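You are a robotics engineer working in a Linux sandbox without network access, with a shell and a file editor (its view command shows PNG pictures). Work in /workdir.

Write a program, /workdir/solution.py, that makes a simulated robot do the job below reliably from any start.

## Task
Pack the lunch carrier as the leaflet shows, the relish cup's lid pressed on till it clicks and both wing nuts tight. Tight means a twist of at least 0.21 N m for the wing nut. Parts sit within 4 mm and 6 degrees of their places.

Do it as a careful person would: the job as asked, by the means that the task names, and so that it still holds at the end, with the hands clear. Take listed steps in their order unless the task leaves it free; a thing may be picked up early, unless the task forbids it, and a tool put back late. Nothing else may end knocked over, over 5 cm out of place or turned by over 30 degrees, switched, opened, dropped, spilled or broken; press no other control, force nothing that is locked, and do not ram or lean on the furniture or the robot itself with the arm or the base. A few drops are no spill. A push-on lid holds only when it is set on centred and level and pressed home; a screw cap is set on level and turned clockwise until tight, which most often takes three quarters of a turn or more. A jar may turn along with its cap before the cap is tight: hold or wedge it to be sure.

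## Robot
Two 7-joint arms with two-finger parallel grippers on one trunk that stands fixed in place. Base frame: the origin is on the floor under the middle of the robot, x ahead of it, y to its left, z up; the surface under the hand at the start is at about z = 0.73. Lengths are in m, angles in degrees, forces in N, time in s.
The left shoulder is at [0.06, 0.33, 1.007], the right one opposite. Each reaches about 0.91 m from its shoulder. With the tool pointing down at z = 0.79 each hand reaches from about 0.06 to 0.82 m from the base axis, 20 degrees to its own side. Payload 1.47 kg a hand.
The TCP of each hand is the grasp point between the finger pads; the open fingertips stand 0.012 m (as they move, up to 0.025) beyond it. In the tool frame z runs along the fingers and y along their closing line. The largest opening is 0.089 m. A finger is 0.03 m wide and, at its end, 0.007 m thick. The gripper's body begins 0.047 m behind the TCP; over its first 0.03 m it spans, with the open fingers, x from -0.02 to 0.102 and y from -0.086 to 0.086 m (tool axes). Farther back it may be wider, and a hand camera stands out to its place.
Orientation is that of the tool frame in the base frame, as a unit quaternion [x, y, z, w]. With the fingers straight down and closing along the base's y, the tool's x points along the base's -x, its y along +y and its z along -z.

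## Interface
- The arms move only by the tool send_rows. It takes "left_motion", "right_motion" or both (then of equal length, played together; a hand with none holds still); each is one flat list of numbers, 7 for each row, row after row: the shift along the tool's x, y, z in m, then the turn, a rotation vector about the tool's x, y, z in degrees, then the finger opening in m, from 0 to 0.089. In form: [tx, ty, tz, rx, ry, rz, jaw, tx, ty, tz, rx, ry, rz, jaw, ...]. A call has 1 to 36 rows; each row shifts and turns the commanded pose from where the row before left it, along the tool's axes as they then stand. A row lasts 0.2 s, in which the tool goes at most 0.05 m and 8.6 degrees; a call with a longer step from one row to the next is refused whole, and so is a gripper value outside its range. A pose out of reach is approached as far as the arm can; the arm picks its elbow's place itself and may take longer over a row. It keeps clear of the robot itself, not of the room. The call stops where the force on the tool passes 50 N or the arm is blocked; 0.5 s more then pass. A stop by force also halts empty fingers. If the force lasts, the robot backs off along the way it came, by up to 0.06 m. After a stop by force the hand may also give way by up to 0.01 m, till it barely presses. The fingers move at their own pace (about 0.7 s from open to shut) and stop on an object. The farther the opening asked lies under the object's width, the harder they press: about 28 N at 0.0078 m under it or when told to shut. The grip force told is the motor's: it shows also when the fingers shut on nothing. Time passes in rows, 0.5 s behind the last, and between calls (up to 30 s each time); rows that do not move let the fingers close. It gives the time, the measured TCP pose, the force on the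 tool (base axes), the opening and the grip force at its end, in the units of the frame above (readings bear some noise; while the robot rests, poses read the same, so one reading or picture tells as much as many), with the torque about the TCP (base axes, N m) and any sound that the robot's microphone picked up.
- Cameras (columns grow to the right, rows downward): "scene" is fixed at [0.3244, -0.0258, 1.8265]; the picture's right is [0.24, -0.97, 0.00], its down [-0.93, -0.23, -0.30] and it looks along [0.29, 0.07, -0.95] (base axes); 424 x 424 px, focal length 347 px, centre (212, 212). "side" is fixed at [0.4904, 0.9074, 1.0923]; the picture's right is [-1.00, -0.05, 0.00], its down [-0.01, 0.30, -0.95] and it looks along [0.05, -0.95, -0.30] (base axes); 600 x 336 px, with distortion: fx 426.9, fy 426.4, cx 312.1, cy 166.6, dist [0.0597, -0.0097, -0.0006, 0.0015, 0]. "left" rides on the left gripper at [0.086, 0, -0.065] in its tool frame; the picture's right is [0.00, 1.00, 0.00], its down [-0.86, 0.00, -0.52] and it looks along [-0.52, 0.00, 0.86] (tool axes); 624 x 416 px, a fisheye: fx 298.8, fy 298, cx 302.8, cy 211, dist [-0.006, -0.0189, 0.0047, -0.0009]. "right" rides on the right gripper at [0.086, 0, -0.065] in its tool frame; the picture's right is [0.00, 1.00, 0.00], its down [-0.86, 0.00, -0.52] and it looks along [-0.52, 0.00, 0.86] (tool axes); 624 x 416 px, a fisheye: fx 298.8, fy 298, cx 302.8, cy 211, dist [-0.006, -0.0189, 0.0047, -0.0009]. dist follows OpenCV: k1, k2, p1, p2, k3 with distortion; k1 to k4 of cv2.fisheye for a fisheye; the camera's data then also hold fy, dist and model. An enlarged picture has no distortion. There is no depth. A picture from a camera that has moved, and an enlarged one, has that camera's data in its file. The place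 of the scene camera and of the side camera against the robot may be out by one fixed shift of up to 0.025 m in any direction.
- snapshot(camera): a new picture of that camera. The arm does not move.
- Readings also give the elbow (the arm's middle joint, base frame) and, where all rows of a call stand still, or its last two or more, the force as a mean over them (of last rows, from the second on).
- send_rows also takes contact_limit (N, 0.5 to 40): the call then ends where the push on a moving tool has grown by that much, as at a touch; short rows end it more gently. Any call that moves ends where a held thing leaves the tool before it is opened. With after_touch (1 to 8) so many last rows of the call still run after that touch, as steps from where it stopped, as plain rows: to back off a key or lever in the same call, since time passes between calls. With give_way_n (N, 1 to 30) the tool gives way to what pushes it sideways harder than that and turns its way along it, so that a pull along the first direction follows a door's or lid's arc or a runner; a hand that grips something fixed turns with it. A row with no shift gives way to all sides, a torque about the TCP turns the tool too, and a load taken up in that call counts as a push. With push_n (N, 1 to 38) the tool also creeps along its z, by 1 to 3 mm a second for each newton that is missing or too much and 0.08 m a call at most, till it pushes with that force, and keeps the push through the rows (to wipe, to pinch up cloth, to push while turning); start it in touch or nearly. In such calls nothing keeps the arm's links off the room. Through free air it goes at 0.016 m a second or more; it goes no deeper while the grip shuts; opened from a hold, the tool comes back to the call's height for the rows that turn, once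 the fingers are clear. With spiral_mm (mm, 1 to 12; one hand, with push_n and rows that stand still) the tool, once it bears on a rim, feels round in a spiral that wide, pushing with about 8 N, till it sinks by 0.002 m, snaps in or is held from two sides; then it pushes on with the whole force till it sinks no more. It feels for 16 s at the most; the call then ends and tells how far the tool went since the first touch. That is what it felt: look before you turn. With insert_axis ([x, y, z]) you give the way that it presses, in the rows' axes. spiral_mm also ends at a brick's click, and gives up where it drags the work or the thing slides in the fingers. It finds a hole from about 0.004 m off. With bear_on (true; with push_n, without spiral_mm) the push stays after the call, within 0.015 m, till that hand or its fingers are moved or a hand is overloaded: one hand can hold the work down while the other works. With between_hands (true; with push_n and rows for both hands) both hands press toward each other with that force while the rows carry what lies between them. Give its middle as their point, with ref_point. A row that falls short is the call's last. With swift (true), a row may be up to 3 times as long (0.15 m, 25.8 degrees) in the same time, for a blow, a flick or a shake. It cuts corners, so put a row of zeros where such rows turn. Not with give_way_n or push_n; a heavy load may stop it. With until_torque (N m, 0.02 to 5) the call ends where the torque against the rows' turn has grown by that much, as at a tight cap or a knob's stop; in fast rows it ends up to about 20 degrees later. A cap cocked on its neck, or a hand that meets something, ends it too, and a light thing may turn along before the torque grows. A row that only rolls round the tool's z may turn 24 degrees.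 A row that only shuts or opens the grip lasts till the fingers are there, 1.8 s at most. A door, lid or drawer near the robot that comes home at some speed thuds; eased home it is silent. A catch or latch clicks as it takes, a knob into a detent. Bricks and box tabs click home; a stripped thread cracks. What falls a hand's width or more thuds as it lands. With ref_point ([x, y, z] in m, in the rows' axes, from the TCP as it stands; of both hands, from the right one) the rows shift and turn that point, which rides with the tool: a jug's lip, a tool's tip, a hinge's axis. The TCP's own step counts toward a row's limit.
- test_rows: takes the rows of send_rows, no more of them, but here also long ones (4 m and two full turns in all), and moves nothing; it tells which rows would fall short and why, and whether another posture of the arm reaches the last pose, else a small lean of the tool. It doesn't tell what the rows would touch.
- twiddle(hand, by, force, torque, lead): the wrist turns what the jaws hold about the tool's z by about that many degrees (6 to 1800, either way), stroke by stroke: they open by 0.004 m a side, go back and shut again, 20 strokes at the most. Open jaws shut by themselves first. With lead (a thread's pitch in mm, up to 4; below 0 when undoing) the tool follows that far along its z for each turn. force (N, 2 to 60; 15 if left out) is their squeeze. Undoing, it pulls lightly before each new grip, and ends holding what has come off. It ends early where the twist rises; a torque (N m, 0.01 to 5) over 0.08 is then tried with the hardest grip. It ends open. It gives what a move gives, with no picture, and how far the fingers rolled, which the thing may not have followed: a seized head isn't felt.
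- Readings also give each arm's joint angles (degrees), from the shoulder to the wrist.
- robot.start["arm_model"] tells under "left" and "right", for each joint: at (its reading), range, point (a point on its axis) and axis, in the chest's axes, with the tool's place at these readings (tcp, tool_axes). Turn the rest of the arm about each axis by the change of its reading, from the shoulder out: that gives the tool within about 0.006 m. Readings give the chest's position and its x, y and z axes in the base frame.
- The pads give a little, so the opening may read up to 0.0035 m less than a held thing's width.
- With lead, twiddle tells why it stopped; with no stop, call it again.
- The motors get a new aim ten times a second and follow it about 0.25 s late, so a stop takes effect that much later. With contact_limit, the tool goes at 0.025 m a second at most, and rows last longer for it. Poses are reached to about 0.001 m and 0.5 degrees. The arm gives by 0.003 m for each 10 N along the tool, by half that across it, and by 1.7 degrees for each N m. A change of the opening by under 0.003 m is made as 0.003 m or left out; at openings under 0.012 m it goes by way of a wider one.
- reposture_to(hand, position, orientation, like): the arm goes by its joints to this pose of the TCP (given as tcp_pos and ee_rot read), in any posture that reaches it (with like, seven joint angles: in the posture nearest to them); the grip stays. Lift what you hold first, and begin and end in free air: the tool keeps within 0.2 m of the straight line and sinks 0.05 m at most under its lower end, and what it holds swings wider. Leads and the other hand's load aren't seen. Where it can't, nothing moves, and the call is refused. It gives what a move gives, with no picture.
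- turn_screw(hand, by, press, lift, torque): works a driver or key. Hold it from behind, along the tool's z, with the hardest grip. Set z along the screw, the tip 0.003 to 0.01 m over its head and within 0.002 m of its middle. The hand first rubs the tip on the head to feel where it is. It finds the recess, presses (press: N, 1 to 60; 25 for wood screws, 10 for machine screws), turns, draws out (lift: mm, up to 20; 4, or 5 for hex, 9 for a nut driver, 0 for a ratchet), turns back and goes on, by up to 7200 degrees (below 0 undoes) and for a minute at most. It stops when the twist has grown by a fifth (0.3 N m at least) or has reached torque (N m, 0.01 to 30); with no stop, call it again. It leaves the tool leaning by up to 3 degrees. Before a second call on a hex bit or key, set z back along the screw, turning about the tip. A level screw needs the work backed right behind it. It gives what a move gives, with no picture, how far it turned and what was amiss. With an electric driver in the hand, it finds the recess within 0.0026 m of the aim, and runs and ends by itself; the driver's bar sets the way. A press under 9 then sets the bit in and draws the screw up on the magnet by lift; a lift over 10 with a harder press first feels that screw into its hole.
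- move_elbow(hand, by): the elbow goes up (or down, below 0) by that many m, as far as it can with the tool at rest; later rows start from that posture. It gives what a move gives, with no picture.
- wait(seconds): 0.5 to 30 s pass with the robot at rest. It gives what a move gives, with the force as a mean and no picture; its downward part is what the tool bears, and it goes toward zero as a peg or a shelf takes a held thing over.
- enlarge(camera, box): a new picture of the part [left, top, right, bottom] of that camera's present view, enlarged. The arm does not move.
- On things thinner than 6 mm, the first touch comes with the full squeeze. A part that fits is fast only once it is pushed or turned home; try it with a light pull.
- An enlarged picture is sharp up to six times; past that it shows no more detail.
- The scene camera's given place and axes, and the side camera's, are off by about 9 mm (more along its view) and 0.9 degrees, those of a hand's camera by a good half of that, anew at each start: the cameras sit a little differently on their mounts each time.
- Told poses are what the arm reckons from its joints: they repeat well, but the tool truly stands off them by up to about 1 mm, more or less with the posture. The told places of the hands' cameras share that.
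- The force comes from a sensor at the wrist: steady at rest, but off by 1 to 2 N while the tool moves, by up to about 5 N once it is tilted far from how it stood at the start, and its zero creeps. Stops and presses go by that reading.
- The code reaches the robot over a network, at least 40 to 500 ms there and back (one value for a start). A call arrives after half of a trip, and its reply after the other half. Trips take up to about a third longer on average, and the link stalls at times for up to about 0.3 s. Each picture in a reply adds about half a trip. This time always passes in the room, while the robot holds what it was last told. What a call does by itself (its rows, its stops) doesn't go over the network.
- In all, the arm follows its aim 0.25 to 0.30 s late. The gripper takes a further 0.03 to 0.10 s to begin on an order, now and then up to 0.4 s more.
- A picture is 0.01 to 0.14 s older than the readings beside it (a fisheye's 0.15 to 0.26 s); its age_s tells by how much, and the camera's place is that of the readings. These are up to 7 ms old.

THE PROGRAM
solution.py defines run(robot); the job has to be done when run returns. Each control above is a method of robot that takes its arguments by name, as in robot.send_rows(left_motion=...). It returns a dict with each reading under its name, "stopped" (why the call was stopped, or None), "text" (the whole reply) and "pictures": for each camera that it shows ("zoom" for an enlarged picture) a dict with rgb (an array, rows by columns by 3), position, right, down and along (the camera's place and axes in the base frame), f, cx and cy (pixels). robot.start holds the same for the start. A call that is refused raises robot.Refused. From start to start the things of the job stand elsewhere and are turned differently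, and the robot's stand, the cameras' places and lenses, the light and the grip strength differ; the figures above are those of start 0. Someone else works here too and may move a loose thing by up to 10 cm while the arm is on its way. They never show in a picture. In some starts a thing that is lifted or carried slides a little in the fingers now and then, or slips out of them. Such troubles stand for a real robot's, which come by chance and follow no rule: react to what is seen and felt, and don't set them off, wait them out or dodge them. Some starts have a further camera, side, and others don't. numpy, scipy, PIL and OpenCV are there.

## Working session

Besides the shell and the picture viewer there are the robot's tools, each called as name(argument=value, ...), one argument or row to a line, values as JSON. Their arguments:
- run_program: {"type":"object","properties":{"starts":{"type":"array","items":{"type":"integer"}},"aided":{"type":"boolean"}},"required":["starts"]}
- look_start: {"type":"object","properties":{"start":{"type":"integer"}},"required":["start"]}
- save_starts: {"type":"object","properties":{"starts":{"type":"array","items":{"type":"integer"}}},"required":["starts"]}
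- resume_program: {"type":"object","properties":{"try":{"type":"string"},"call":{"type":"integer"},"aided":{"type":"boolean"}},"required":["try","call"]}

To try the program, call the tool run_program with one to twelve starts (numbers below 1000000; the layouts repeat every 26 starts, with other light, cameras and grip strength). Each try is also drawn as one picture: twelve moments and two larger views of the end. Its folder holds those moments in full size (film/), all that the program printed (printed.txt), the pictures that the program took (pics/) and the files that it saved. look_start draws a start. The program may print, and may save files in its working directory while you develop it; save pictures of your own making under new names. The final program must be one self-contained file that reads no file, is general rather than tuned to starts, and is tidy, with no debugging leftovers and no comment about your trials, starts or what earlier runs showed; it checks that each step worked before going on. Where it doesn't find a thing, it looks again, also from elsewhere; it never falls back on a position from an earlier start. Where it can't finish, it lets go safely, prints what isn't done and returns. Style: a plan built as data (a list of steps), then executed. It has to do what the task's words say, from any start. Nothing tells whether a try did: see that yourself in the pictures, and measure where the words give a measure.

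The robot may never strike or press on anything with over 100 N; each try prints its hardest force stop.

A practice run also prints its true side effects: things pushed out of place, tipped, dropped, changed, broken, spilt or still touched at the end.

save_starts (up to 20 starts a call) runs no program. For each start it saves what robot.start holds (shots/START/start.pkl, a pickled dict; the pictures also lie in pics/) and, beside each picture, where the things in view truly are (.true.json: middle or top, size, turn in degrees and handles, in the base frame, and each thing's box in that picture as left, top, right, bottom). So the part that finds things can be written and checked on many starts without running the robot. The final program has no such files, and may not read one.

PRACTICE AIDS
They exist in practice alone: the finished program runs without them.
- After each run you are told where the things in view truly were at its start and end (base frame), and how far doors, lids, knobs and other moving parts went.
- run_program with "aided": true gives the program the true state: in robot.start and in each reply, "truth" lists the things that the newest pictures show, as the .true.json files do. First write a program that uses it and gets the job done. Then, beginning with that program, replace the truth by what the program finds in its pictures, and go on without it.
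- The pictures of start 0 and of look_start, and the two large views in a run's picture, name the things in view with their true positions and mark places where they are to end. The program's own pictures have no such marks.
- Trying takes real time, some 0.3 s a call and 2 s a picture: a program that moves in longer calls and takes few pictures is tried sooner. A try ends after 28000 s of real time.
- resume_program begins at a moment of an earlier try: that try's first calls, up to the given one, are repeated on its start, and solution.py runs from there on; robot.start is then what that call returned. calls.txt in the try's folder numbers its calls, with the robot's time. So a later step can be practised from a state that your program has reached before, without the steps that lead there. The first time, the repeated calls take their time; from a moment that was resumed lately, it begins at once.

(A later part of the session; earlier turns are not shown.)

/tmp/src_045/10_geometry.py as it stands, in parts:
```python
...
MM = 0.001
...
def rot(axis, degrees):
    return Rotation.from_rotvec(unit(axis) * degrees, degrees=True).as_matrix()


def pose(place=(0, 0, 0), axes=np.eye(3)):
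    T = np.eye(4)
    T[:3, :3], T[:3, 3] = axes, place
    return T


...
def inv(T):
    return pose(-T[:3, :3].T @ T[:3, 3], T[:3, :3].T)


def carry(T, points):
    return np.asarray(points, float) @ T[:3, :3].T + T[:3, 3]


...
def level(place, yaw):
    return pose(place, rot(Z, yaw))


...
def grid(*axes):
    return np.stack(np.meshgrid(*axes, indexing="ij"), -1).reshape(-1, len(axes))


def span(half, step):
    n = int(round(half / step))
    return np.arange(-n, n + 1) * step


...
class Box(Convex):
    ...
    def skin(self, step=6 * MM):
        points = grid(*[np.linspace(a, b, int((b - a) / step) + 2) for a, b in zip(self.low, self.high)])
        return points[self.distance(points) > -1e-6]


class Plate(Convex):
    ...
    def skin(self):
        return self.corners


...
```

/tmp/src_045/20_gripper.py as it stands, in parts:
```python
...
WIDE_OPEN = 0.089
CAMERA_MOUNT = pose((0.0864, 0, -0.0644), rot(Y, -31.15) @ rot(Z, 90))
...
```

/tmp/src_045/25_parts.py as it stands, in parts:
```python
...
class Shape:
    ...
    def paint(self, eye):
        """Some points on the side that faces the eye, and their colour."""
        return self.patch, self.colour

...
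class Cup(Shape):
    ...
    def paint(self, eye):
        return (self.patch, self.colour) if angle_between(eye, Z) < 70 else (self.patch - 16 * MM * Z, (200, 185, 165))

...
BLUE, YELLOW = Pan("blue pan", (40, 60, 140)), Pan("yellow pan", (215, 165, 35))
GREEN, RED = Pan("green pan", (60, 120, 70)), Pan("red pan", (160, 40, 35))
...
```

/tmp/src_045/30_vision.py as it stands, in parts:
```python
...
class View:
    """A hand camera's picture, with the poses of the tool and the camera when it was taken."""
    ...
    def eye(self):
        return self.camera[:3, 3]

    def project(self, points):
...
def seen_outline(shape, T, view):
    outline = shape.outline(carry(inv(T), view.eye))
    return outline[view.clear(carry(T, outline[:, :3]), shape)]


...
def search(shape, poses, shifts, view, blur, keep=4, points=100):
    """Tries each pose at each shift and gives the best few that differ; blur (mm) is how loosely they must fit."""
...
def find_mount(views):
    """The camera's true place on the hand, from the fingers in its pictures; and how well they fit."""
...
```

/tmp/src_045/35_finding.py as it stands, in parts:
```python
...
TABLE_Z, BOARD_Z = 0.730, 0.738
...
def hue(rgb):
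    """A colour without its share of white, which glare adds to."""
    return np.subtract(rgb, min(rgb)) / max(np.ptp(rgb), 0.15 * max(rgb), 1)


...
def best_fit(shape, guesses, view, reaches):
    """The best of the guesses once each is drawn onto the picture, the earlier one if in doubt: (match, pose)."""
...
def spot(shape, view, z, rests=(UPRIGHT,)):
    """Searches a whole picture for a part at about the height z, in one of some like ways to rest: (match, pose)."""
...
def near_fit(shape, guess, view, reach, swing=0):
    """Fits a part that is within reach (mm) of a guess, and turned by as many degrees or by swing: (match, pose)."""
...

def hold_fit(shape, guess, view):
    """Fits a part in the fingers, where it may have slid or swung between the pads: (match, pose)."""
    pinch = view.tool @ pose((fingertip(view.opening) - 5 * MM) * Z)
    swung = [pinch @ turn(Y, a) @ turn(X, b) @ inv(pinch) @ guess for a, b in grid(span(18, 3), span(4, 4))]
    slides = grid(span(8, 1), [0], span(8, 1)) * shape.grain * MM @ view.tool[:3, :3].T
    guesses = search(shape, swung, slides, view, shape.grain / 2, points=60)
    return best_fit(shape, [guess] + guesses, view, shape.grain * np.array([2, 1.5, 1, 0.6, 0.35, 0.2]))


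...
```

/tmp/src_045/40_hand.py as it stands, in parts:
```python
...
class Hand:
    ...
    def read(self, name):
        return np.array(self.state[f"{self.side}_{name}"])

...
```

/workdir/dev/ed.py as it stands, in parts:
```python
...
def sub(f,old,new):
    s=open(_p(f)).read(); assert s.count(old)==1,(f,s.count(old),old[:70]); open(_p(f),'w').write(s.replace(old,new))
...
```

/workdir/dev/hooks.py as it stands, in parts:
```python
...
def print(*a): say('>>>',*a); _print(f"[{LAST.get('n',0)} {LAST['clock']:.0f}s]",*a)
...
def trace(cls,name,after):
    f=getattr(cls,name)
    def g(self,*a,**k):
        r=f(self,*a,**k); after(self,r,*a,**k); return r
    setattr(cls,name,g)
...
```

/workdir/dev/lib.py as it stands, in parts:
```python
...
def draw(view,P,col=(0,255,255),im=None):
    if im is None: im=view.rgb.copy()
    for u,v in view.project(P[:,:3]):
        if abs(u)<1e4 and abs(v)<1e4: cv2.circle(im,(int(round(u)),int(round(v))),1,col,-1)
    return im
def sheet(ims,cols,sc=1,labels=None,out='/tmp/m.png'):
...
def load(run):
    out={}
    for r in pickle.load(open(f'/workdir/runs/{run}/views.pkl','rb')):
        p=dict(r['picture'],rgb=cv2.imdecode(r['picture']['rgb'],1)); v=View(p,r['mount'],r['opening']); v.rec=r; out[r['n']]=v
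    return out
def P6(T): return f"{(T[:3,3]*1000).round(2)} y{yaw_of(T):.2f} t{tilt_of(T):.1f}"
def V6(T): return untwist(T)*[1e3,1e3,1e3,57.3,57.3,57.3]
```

View /tmp/m1.png

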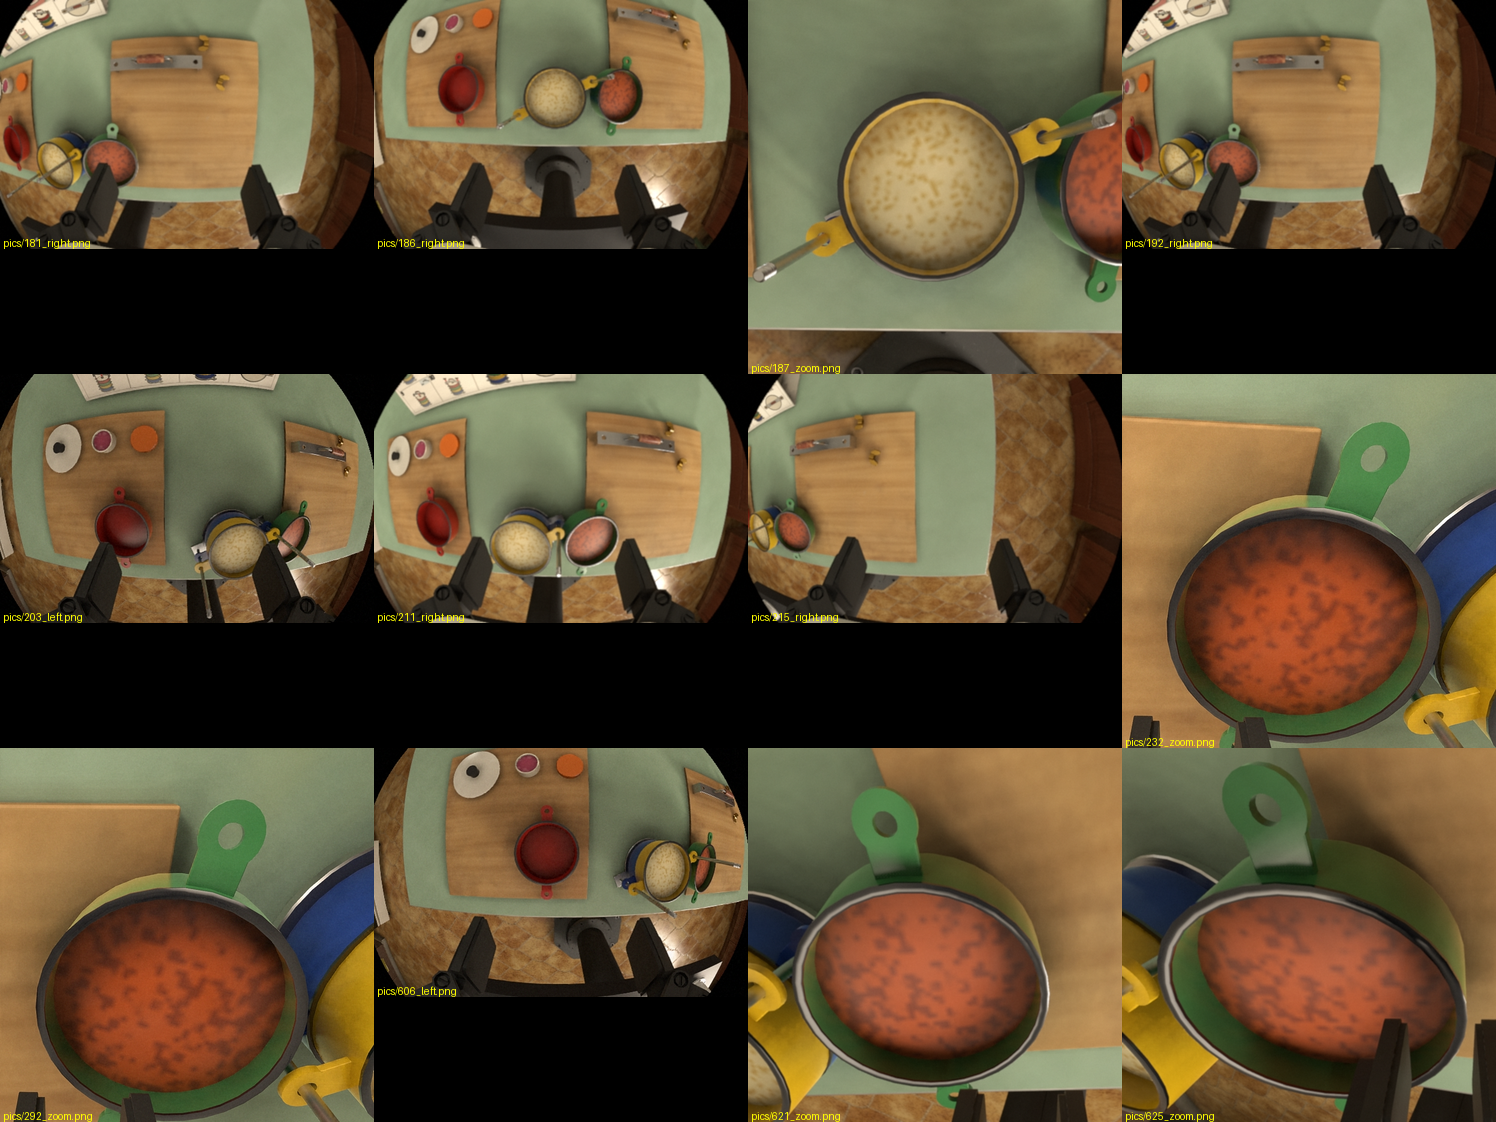

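View /tmp/m2.png

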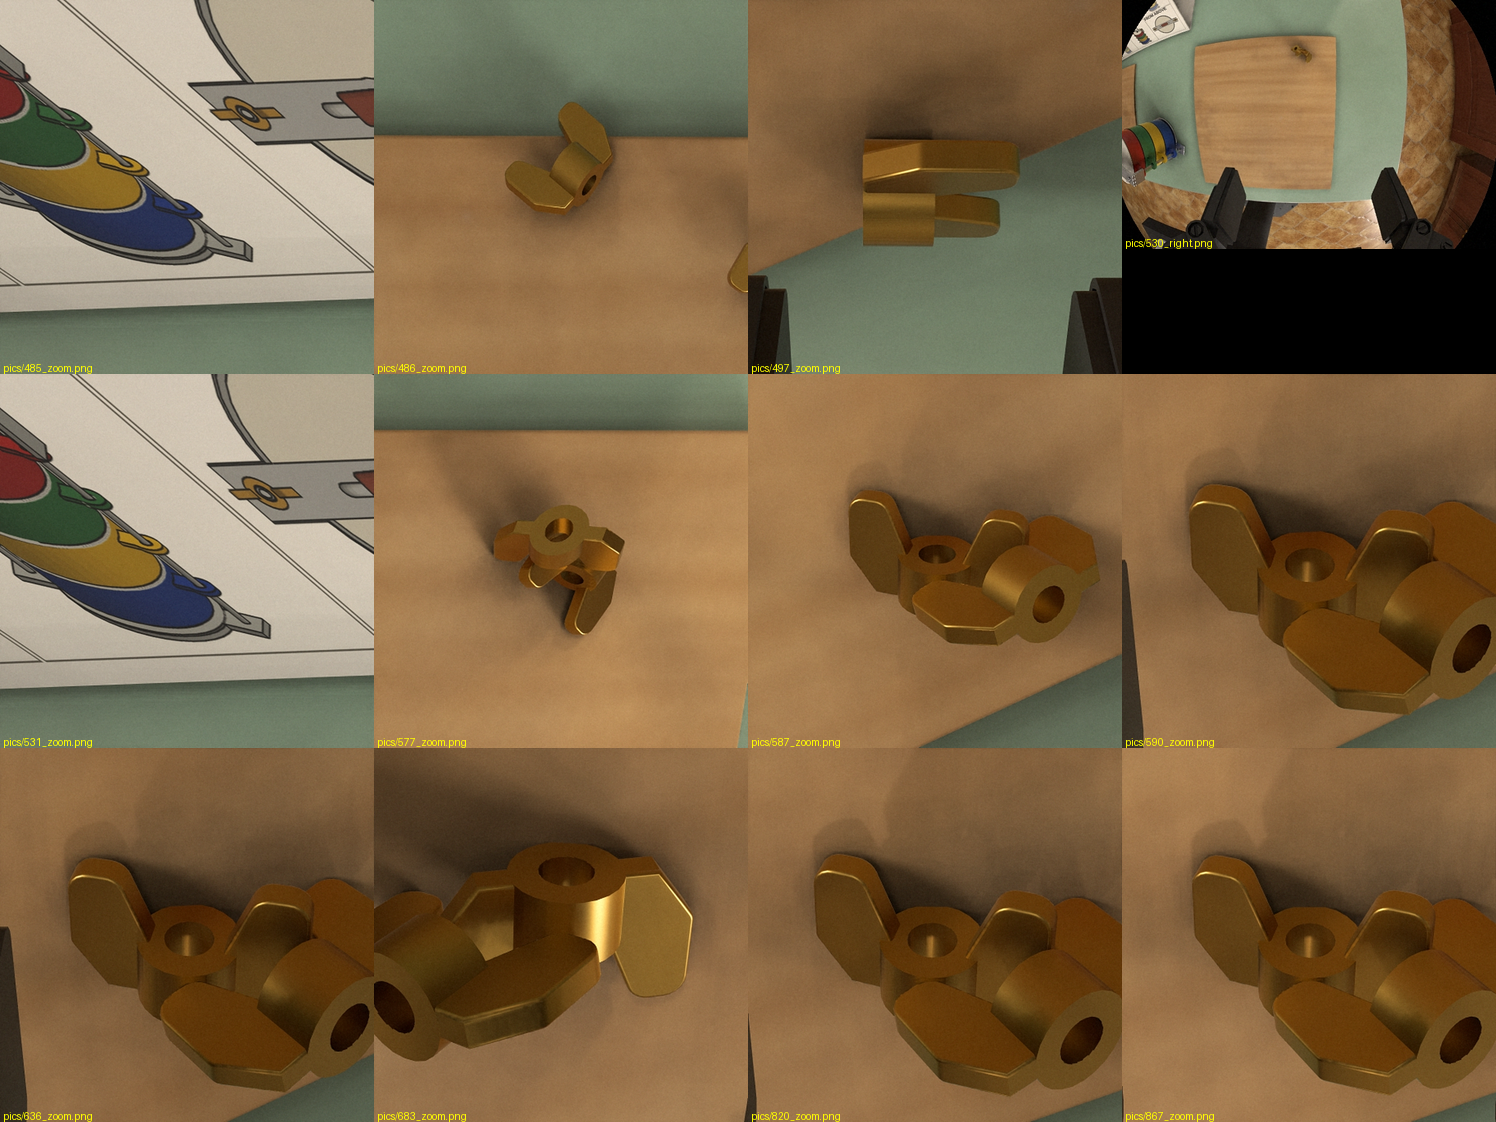

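```bash
cd /workdir; cat >> dev/lib.py <<'E'
import json,os
def pic(run,name):
    f=glob.glob(f'/workdir/runs/{run}/pics/{name:03d}_*.png')[0]
    return dict(json.load(open(f[:-4]+'.json')),rgb=np.array(Image.open(f).convert('RGB')))
def mounts(run):
    z=sorted(int(os.path.basename(f).split('_')[0]) for f in glob.glob(f'/workdir/runs/{run}/pics/*_zoom.png'))[:2]
    return {s:find_mount([View(pic(run,n),CAMERA_MOUNT,0.05)])[0] for s,n in zip(('left','right'),z)}
def overlay(v,part,T,im=None,col=(0,255,255)): return draw(v,carry(T,seen_outline(part,T,v)[:,:3]),col,im)
E
cat > /tmp/t3.py <<'E'
exec(open('/workdir/dev/lib.py').read())
run='045_start178'; M=mounts(run); ims=[]; labs=[]
frame=level((.535,.011,.731),-66); scr=[(BLUE,frame@pose(7*MM*Z)),(YELLOW,frame@pose(45*MM*Z))]
for n,s in((181,'right'),(186,'right'),(192,'right'),(203,'left'),(211,'right'),(215,'right'),(276,'right'),(606,'left')):
    v=View(pic(run,n),M[s],WIDE_OPEN); v.screens=scr; q,T=spot(GREEN,v,BOARD_Z)
    print(n,q,T is not None and P6(T),'dy',T is not None and round(T[1,3]-v.eye[1],3))
    if T is not None: ims.append(overlay(v,GREEN,T)); labs.append(f'{n} {q:.2f}')
    if n==215: G=T
for s in('left','right'):
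    v=View(pic(run,232),M[s],0.022); v.screens=scr
    t=time.time(); q,T=near_fit(GREEN,G,v,12); print(s,q,P6(T),time.time()-t); ims.append(overlay(v,GREEN,T,overlay(v,GREEN,G,col=(255,0,255)))); labs.append(f'{s} {q:.2f}')
sheet(ims,4,0.6,labs)
E
python /tmp/t3.py
```

```text
181 0 False dy False
186 0.705915608638072 [ 544.15 -115.73  742.94] y168.70 t6.6 dy -0.123
192 0 False dy False
203 0.5284922656713894 [ 542.08 -118.77  738.23] y158.53 t4.3 dy -0.233
211 0 False dy False
215 0 False dy False
276 0 False dy False
606 0.49917205193287817 [ 544.29 -122.4   746.16] y168.51 t2.5 dy -0.336Traceback (most recent call last):
  File "/tmp/t3.py", line 11, in <module>
    t=time.time(); q,T=near_fit(GREEN,G,v,12); print(s,q,P6(T),time.time()-t); ims.append(overlay(v,GREEN,T,overlay(v,GREEN,G,col=(255,0,255)))); labs.append(f'{s} {q:.2f}')
                       ~~~~~~~~^^^^^^^^^^^^^^
  File "/workdir/src/35_finding.py", line 118, in near_fit
    turns = [pose(guess[:3, 3], rot(Z, a) @ guess[:3, :3]) for a in angles]
                  ~~~~~^^^^^^^
TypeError: 'NoneType' object is not subscriptable
```

View /tmp/m.png

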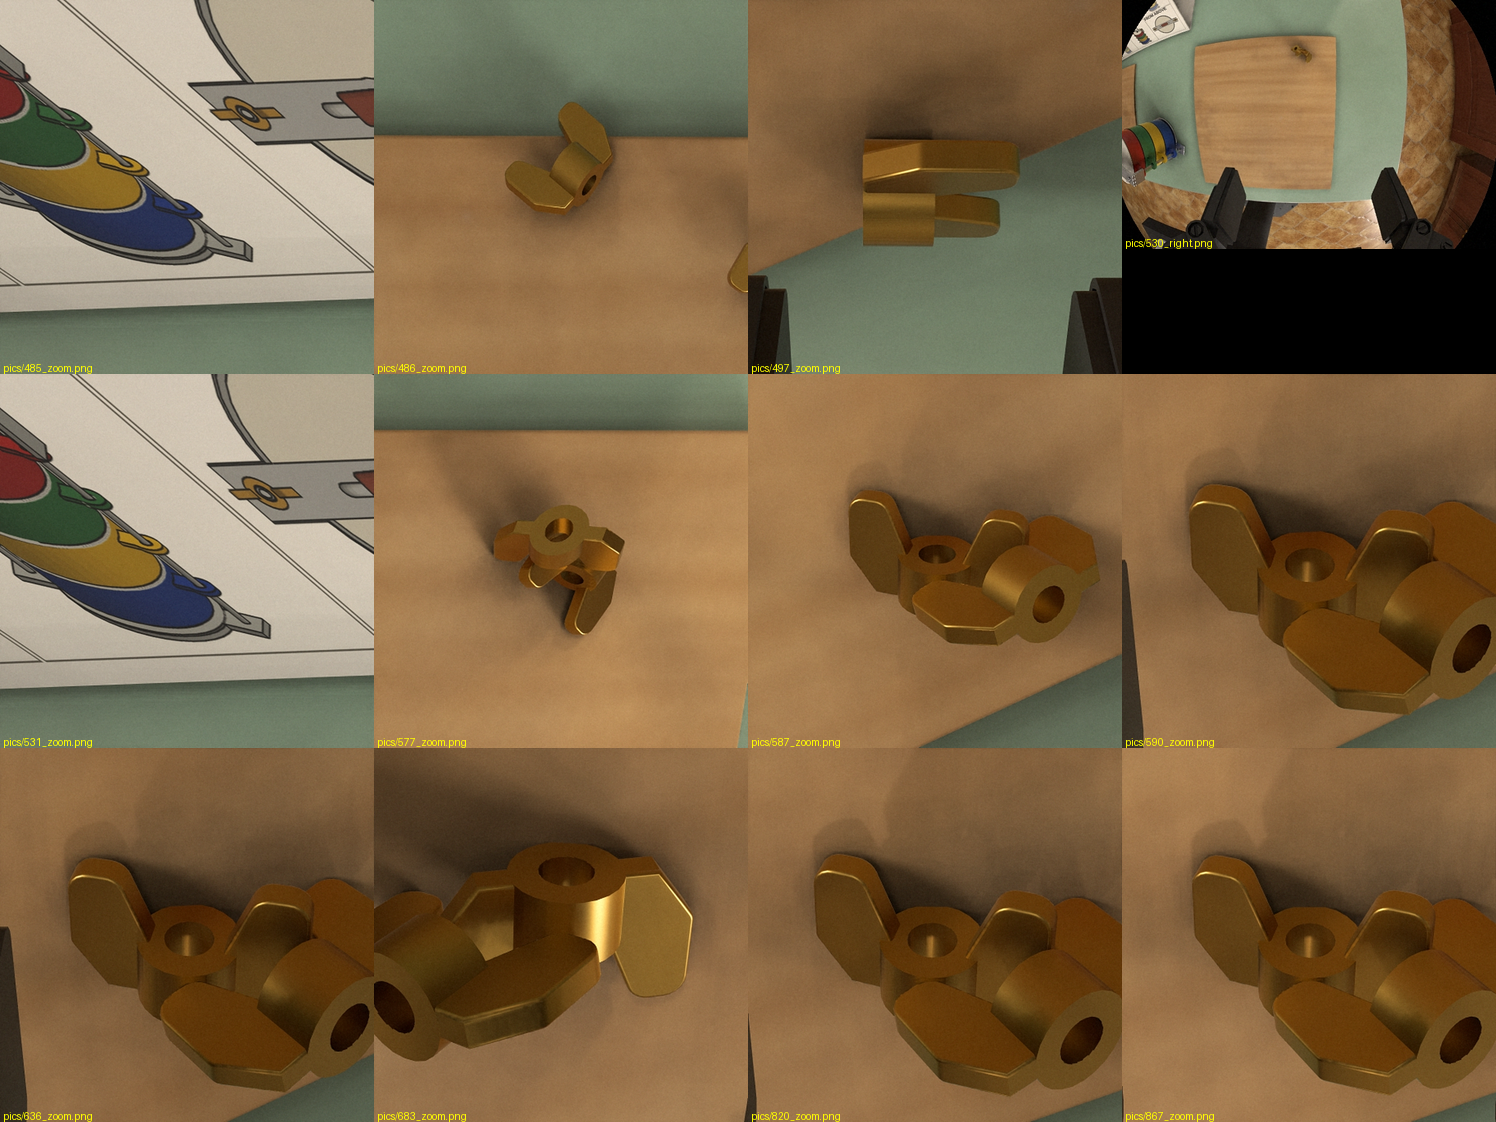

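```bash
cd /workdir; cat > /tmp/t3.py <<'E'
exec(open('/workdir/dev/lib.py').read())
run='045_start178'; M=mounts(run); ims=[]; labs=[]
for s in M: print(V6(inv(CAMERA_MOUNT)@M[s]))
frame=level((.535,.011,.731),-66); scr=[(BLUE,frame@pose(7*MM*Z)),(YELLOW,frame@pose(45*MM*Z))]
rc=right_colour
def right_colour(shape,T,v):
    patch,colour=shape.paint(carry(inv(T),v.eye)); seen=v.colour(carry(T,patch))
    if np.linalg.norm(T[:2,3]-(.545,-.118))<.03: print('    cand',P6(T),seen,seen is not None and np.linalg.norm(hue(colour)-hue(seen)).round(2))
    return np.linalg.norm(T[:2,3]-(.545,-.118))<.03
G={}
for n,s in((181,'right'),(186,'right'),(192,'right'),(203,'left'),(211,'right'),(215,'right'),(276,'right'),(606,'left')):
    v=View(pic(run,n),M[s],WIDE_OPEN); v.screens=scr; q,T=spot(GREEN,v,BOARD_Z)
    print(n,q,T is not None and P6(T),'dy',T is not None and round(T[1,3]-v.eye[1],3))
    if T is not None: 
        im=overlay(v,GREEN,T); u,w=v.project(T[:3,3]).astype(int); im=im[max(0,w-100):w+100,max(0,u-100):u+100]; ims.append(cv2.resize(im,None,fx=3,fy=3)); labs.append(f'{n} {q:.2f}'); G[n]=T
for n in G:
  for s in('left',):
    v=View(pic(run,232),M[s],0.022); v.screens=scr
    t=time.time(); q,T=near_fit(GREEN,G[n],v,12); print(n,s,q,P6(T),time.time()-t)
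    if n in(186,203,215): ims.append(overlay(v,GREEN,T,overlay(v,GREEN,G[n],col=(255,0,255)))); labs.append(f'{n} {s} {q:.2f}')
sheet(ims,4,0.6,labs)
E
python /tmp/t3.py
```

```text
[-3.9  -2.17  5.96  0.61 -0.37 -0.58]
[ 3.73 -1.74 -3.6   0.18 -1.15 -0.26]
    cand [ 540.   -113.41  738.  ] y172.00 t0.0 [134.5 160.5 116.5] 0.44
181 0.7344105762219841 [ 542.8  -114.38  738.53] y170.22 t3.0 dy 0.149
    cand [ 543.   -120.41  738.  ] y168.00 t0.0 [ 65.5 106.5  57. ] 0.24
    cand [ 553.5  -100.91  738.  ] y152.00 t0.0 [ 97.5 125.   82.5] 0.39
186 0.705915608638072 [ 544.15 -115.73  742.94] y168.70 t6.6 dy -0.123
    cand [ 538.5  -114.02  738.  ] y172.00 t0.0 [132.  157.  114.5] 0.44
192 0.7361934620746442 [ 539.91 -112.77  735.48] y172.45 t2.0 dy 0.151
    cand [ 543.   -119.81  738.  ] y160.00 t0.0 [59.  98.5 53.5] 0.21
203 0.5284922656713894 [ 542.08 -118.77  738.23] y158.53 t4.3 dy -0.233
    cand [ 537.   -121.92  738.  ] y80.00 t0.0 None False
211 0.7302339879571441 [ 535.63 -119.08  730.11] y73.41 t6.7 dy -0.065
    cand [ 540.   -110.43  738.  ] y96.00 t0.0 [83. 75. 41.] 1.03
215 0.6017107738355992 [ 541.2  -110.35  738.35] y93.76 t3.5 dy 0.344
    cand [ 538.5  -110.52  738.  ] y96.00 t0.0 [94. 83. 45.] 1.04
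276 0.5956237170255655 [ 539.1  -109.33  737.55] y95.78 t2.5 dy 0.345
    cand [ 541.5  -128.62  738.  ] y168.00 t0.0 [ 65.  102.5  57. ] 0.24
606 0.49917205193287817 [ 544.29 -122.4   746.16] y168.51 t2.5 dy -0.336
181 left 0.38039205502515944 [ 543.33 -116.95  740.41] y167.11 t2.8 0.16205811500549316
186 left 0.43024504727413915 [ 547.53 -114.93  740.6 ] y171.46 t7.3 0.1458740234375
192 left 0.327466061543218 [ 542.82 -117.3   736.34] y166.11 t1.4 0.14754819869995117
203 left 0.5239329257886232 [ 540.37 -108.79  739.57] y170.77 t12.1 0.17482423782348633
211 left 0.2943653578986337 [ 547.95 -113.61  731.06] y76.84 t6.0 0.14671039581298828
215 left 0.37311263729835115 [ 546.86 -116.17  739.13] y90.00 t5.3 0.14736032485961914
276 left 0.3488629604948327 [ 547.22 -116.05  736.65] y94.93 t4.7 0.14715909957885742
606 left 0.4870554055669816 [ 542.09 -116.9   747.17] y170.55 t0.9 0.14962077140808105
```

View /tmp/m.png

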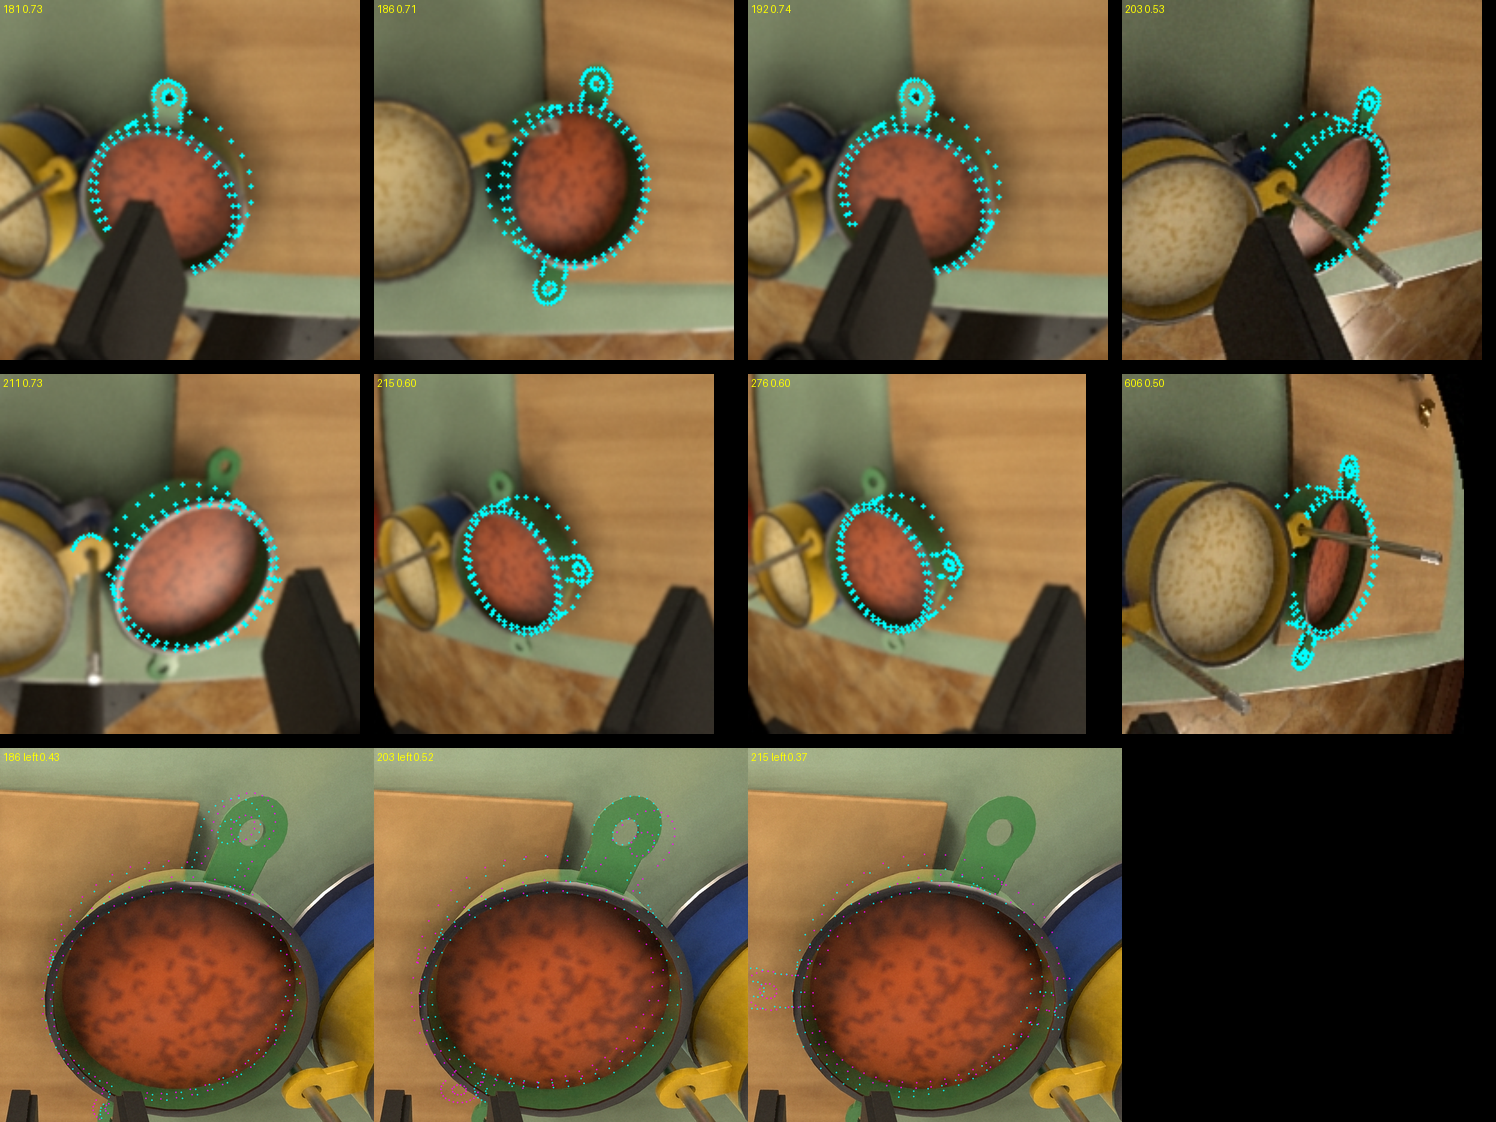

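```bash
cd /workdir; python - <<'E'
exec(open('/workdir/dev/ed.py').read())
sub('35_finding.py','''def hold_fit(shape, guess, view):
''','''def leaning_fit(shape, guess, view):
    """Fits a part that lies about as guessed, but may lean on something: (match, pose)."""
    middle = carry(guess, shape.skin.mean(0))
    leaning = [pose(middle, rot(rot(Z, around) @ X, lean) @ rot(Z, yaw)) @ pose(-middle) @ guess
               for around, lean, yaw in grid(range(0, 360, 45), (8, 16), span(10, 5) if shape.period else [0])]
    shifts = grid(span(6, 1), span(6, 1), (-3, 0, 3)) * shape.grain * MM
    guesses = search(shape, leaning, shifts, view, shape.grain / 2, keep=6, points=70)
    return best_fit(shape, guesses, view, shape.grain * np.array([2, 1.5, 1, 0.6, 0.35, 0.2]))


def hold_fit(shape, guess, view):
''')
E
cat > /tmp/t4.py <<'E'
exec(open('/workdir/dev/lib.py').read())
run='045_start178'; M=mounts(run); ims=[]; labs=[]
frame=level((.535,.011,.731),-66); scr=[(BLUE,frame@pose(7*MM*Z)),(YELLOW,frame@pose(45*MM*Z))]
G=[level((.5428,-.1144,.7385),170),level((.544,-.122,.746),168.5),level((.542,-.1188,.738),158.5)]
for n,s in((232,'left'),(292,'left'),(412,'left'),(553,'left'),(621,'right'),(625,'right'),(187,'right')):
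    v=View(pic(run,n),M[s],0.022); v.screens=scr
    for g in G:
        q0,T0=near_fit(GREEN,g,v,12); t=time.time(); q,T=leaning_fit(GREEN,g,v); print(n,f'{q0:.2f}',P6(T0),'|',f'{q:.2f}',P6(T),f'{time.time()-t:.1f}s')
    ims.append(overlay(v,GREEN,T)); labs.append(f'{n} {q:.2f}')
sheet(ims,4,0.6,labs)
E
python /tmp/t4.py; python - <<'E'
import re,glob,numpy as np,collections
D=collections.defaultdict(list)
for f in glob.glob('/workdir/runs/04[03]_*/trace.txt'):
    for m in re.finditer(r'sight (.*?) \[(.*?)\] y\S+ t(\S+) q(\S+)',open(f).read()):
        z=float(m.group(2).split()[2]); name=m.group(1); name='nut' if 'nut' in name else 'pan' if name.endswith('pan') else name
        D[name,z<780].append(float(m.group(4)))
for k,v in sorted(D.items()): print(k,len(v),np.percentile(v,[0,5,25,50]).round(2))
E
```

```text
232 0.40 [ 541.3  -111.56  741.36] y172.04 t5.2 | 0.90 [ 545.58 -108.98  752.89] y169.37 t16.9 0.6s
232 0.44 [ 541.5  -116.66  745.03] y169.72 t2.5 | 0.90 [ 545.59 -109.03  752.92] y169.35 t16.8 0.6s
232 0.39 [ 541.43 -115.77  738.3 ] y167.58 t3.7 | 0.90 [ 545.59 -109.03  752.92] y169.35 t16.8 0.6s
292 0.37 [ 541.78 -118.54  738.45] y166.58 t1.1 | 0.89 [ 545.47 -108.99  752.91] y169.35 t16.8 0.6s
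292 0.45 [ 540.39 -116.85  745.92] y170.69 t2.8 | 0.89 [ 545.46 -109.    752.92] y169.36 t16.8 0.6s
292 0.53 [ 540.17 -110.75  740.5 ] y170.22 t10.5 | 0.89 [ 545.45 -108.99  752.92] y169.37 t16.9 0.6s
412 0.37 [ 540.78 -118.06  738.92] y166.89 t2.0 | 0.90 [ 545.38 -108.79  752.88] y169.34 t16.9 0.6s
412 0.44 [ 540.9  -116.6   745.47] y170.24 t2.5 | 0.90 [ 545.39 -108.8   752.88] y169.34 t16.8 0.6s
412 0.47 [ 541.   -112.89  741.21] y169.11 t7.9 | 0.90 [ 545.39 -108.8   752.87] y169.33 t16.8 0.6s
553 0.48 [ 547.05 -117.31  741.19] y170.67 t7.9 | 0.91 [ 545.28 -109.76  752.95] y169.27 t16.6 0.6s
553 0.57 [ 544.44 -115.35  746.51] y170.72 t7.2 | 0.91 [ 545.29 -109.8   752.95] y169.27 t16.6 0.6s
553 0.45 [ 535.89 -111.26  738.49] y170.80 t3.8 | 0.91 [ 545.26 -109.79  752.93] y169.29 t16.5 0.6s
621 0.43 [ 542.66 -115.02  741.6 ] y172.33 t3.8 | 0.85 [ 546.13 -109.51  753.19] y168.72 t17.1 0.6s
621 0.43 [ 541.2  -116.44  743.75] y172.55 t0.7 | 0.85 [ 546.14 -109.52  753.2 ] y168.72 t17.1 0.6s
621 0.32 [ 540.72 -110.73  738.33] y169.82 t1.0 | 0.86 [ 546.13 -109.52  753.2 ] y168.69 t17.0 0.6s
625 0.31 [ 538.56 -113.07  739.14] y173.54 t0.6 | 0.85 [ 546.04 -109.59  753.14] y168.51 t17.0 0.6s
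625 0.37 [ 542.72 -122.25  747.59] y175.29 t4.4 | 0.85 [ 546.03 -109.58  753.14] y168.51 t17.0 0.6s
625 0.31 [ 537.16 -113.79  736.78] y171.90 t0.9 | 0.47 [ 554.09 -109.49  742.53] y164.62 t18.5 0.6s
187 0.71 [ 537.97 -124.64  731.66] y163.26 t4.8 | 0.80 [ 546.09 -108.79  751.04] y168.90 t17.2 0.6s
187 0.67 [ 538.74 -127.77  738.89] y161.87 t1.1 | 0.81 [ 546.57 -109.19  752.79] y168.67 t16.7 0.6s
187 0.71 [ 537.95 -124.72  731.75] y163.21 t4.7 | 0.81 [ 546.43 -109.1   752.11] y168.77 t16.9 0.6s
('handle', False) 23 [0.66 0.67 0.73 0.76]
('handle', True) 50 [0.77 0.8  0.82 0.83]
('nut', False) 784 [0.64 0.75 0.79 0.82]
('nut', True) 132 [0.68 0.72 0.78 0.81]
('pan', False) 181 [0.58 0.7  0.77 0.81]
('pan', True) 252 [0.7  0.8  0.86 0.89]
('pan lid', False) 23 [0.9  0.91 0.92 0.94]
('pan lid', True) 58 [0.57 0.92 0.94 0.95]
('relish cup', False) 72 [0.75 0.82 0.89 0.92]
('relish cup', True) 51 [0.87 0.89 0.92 0.94]
('relish cup lid', False) 93 [0.88 0.91 0.92 0.94]
('relish cup lid', True) 53 [0.69 0.76 0.8  0.83]
```

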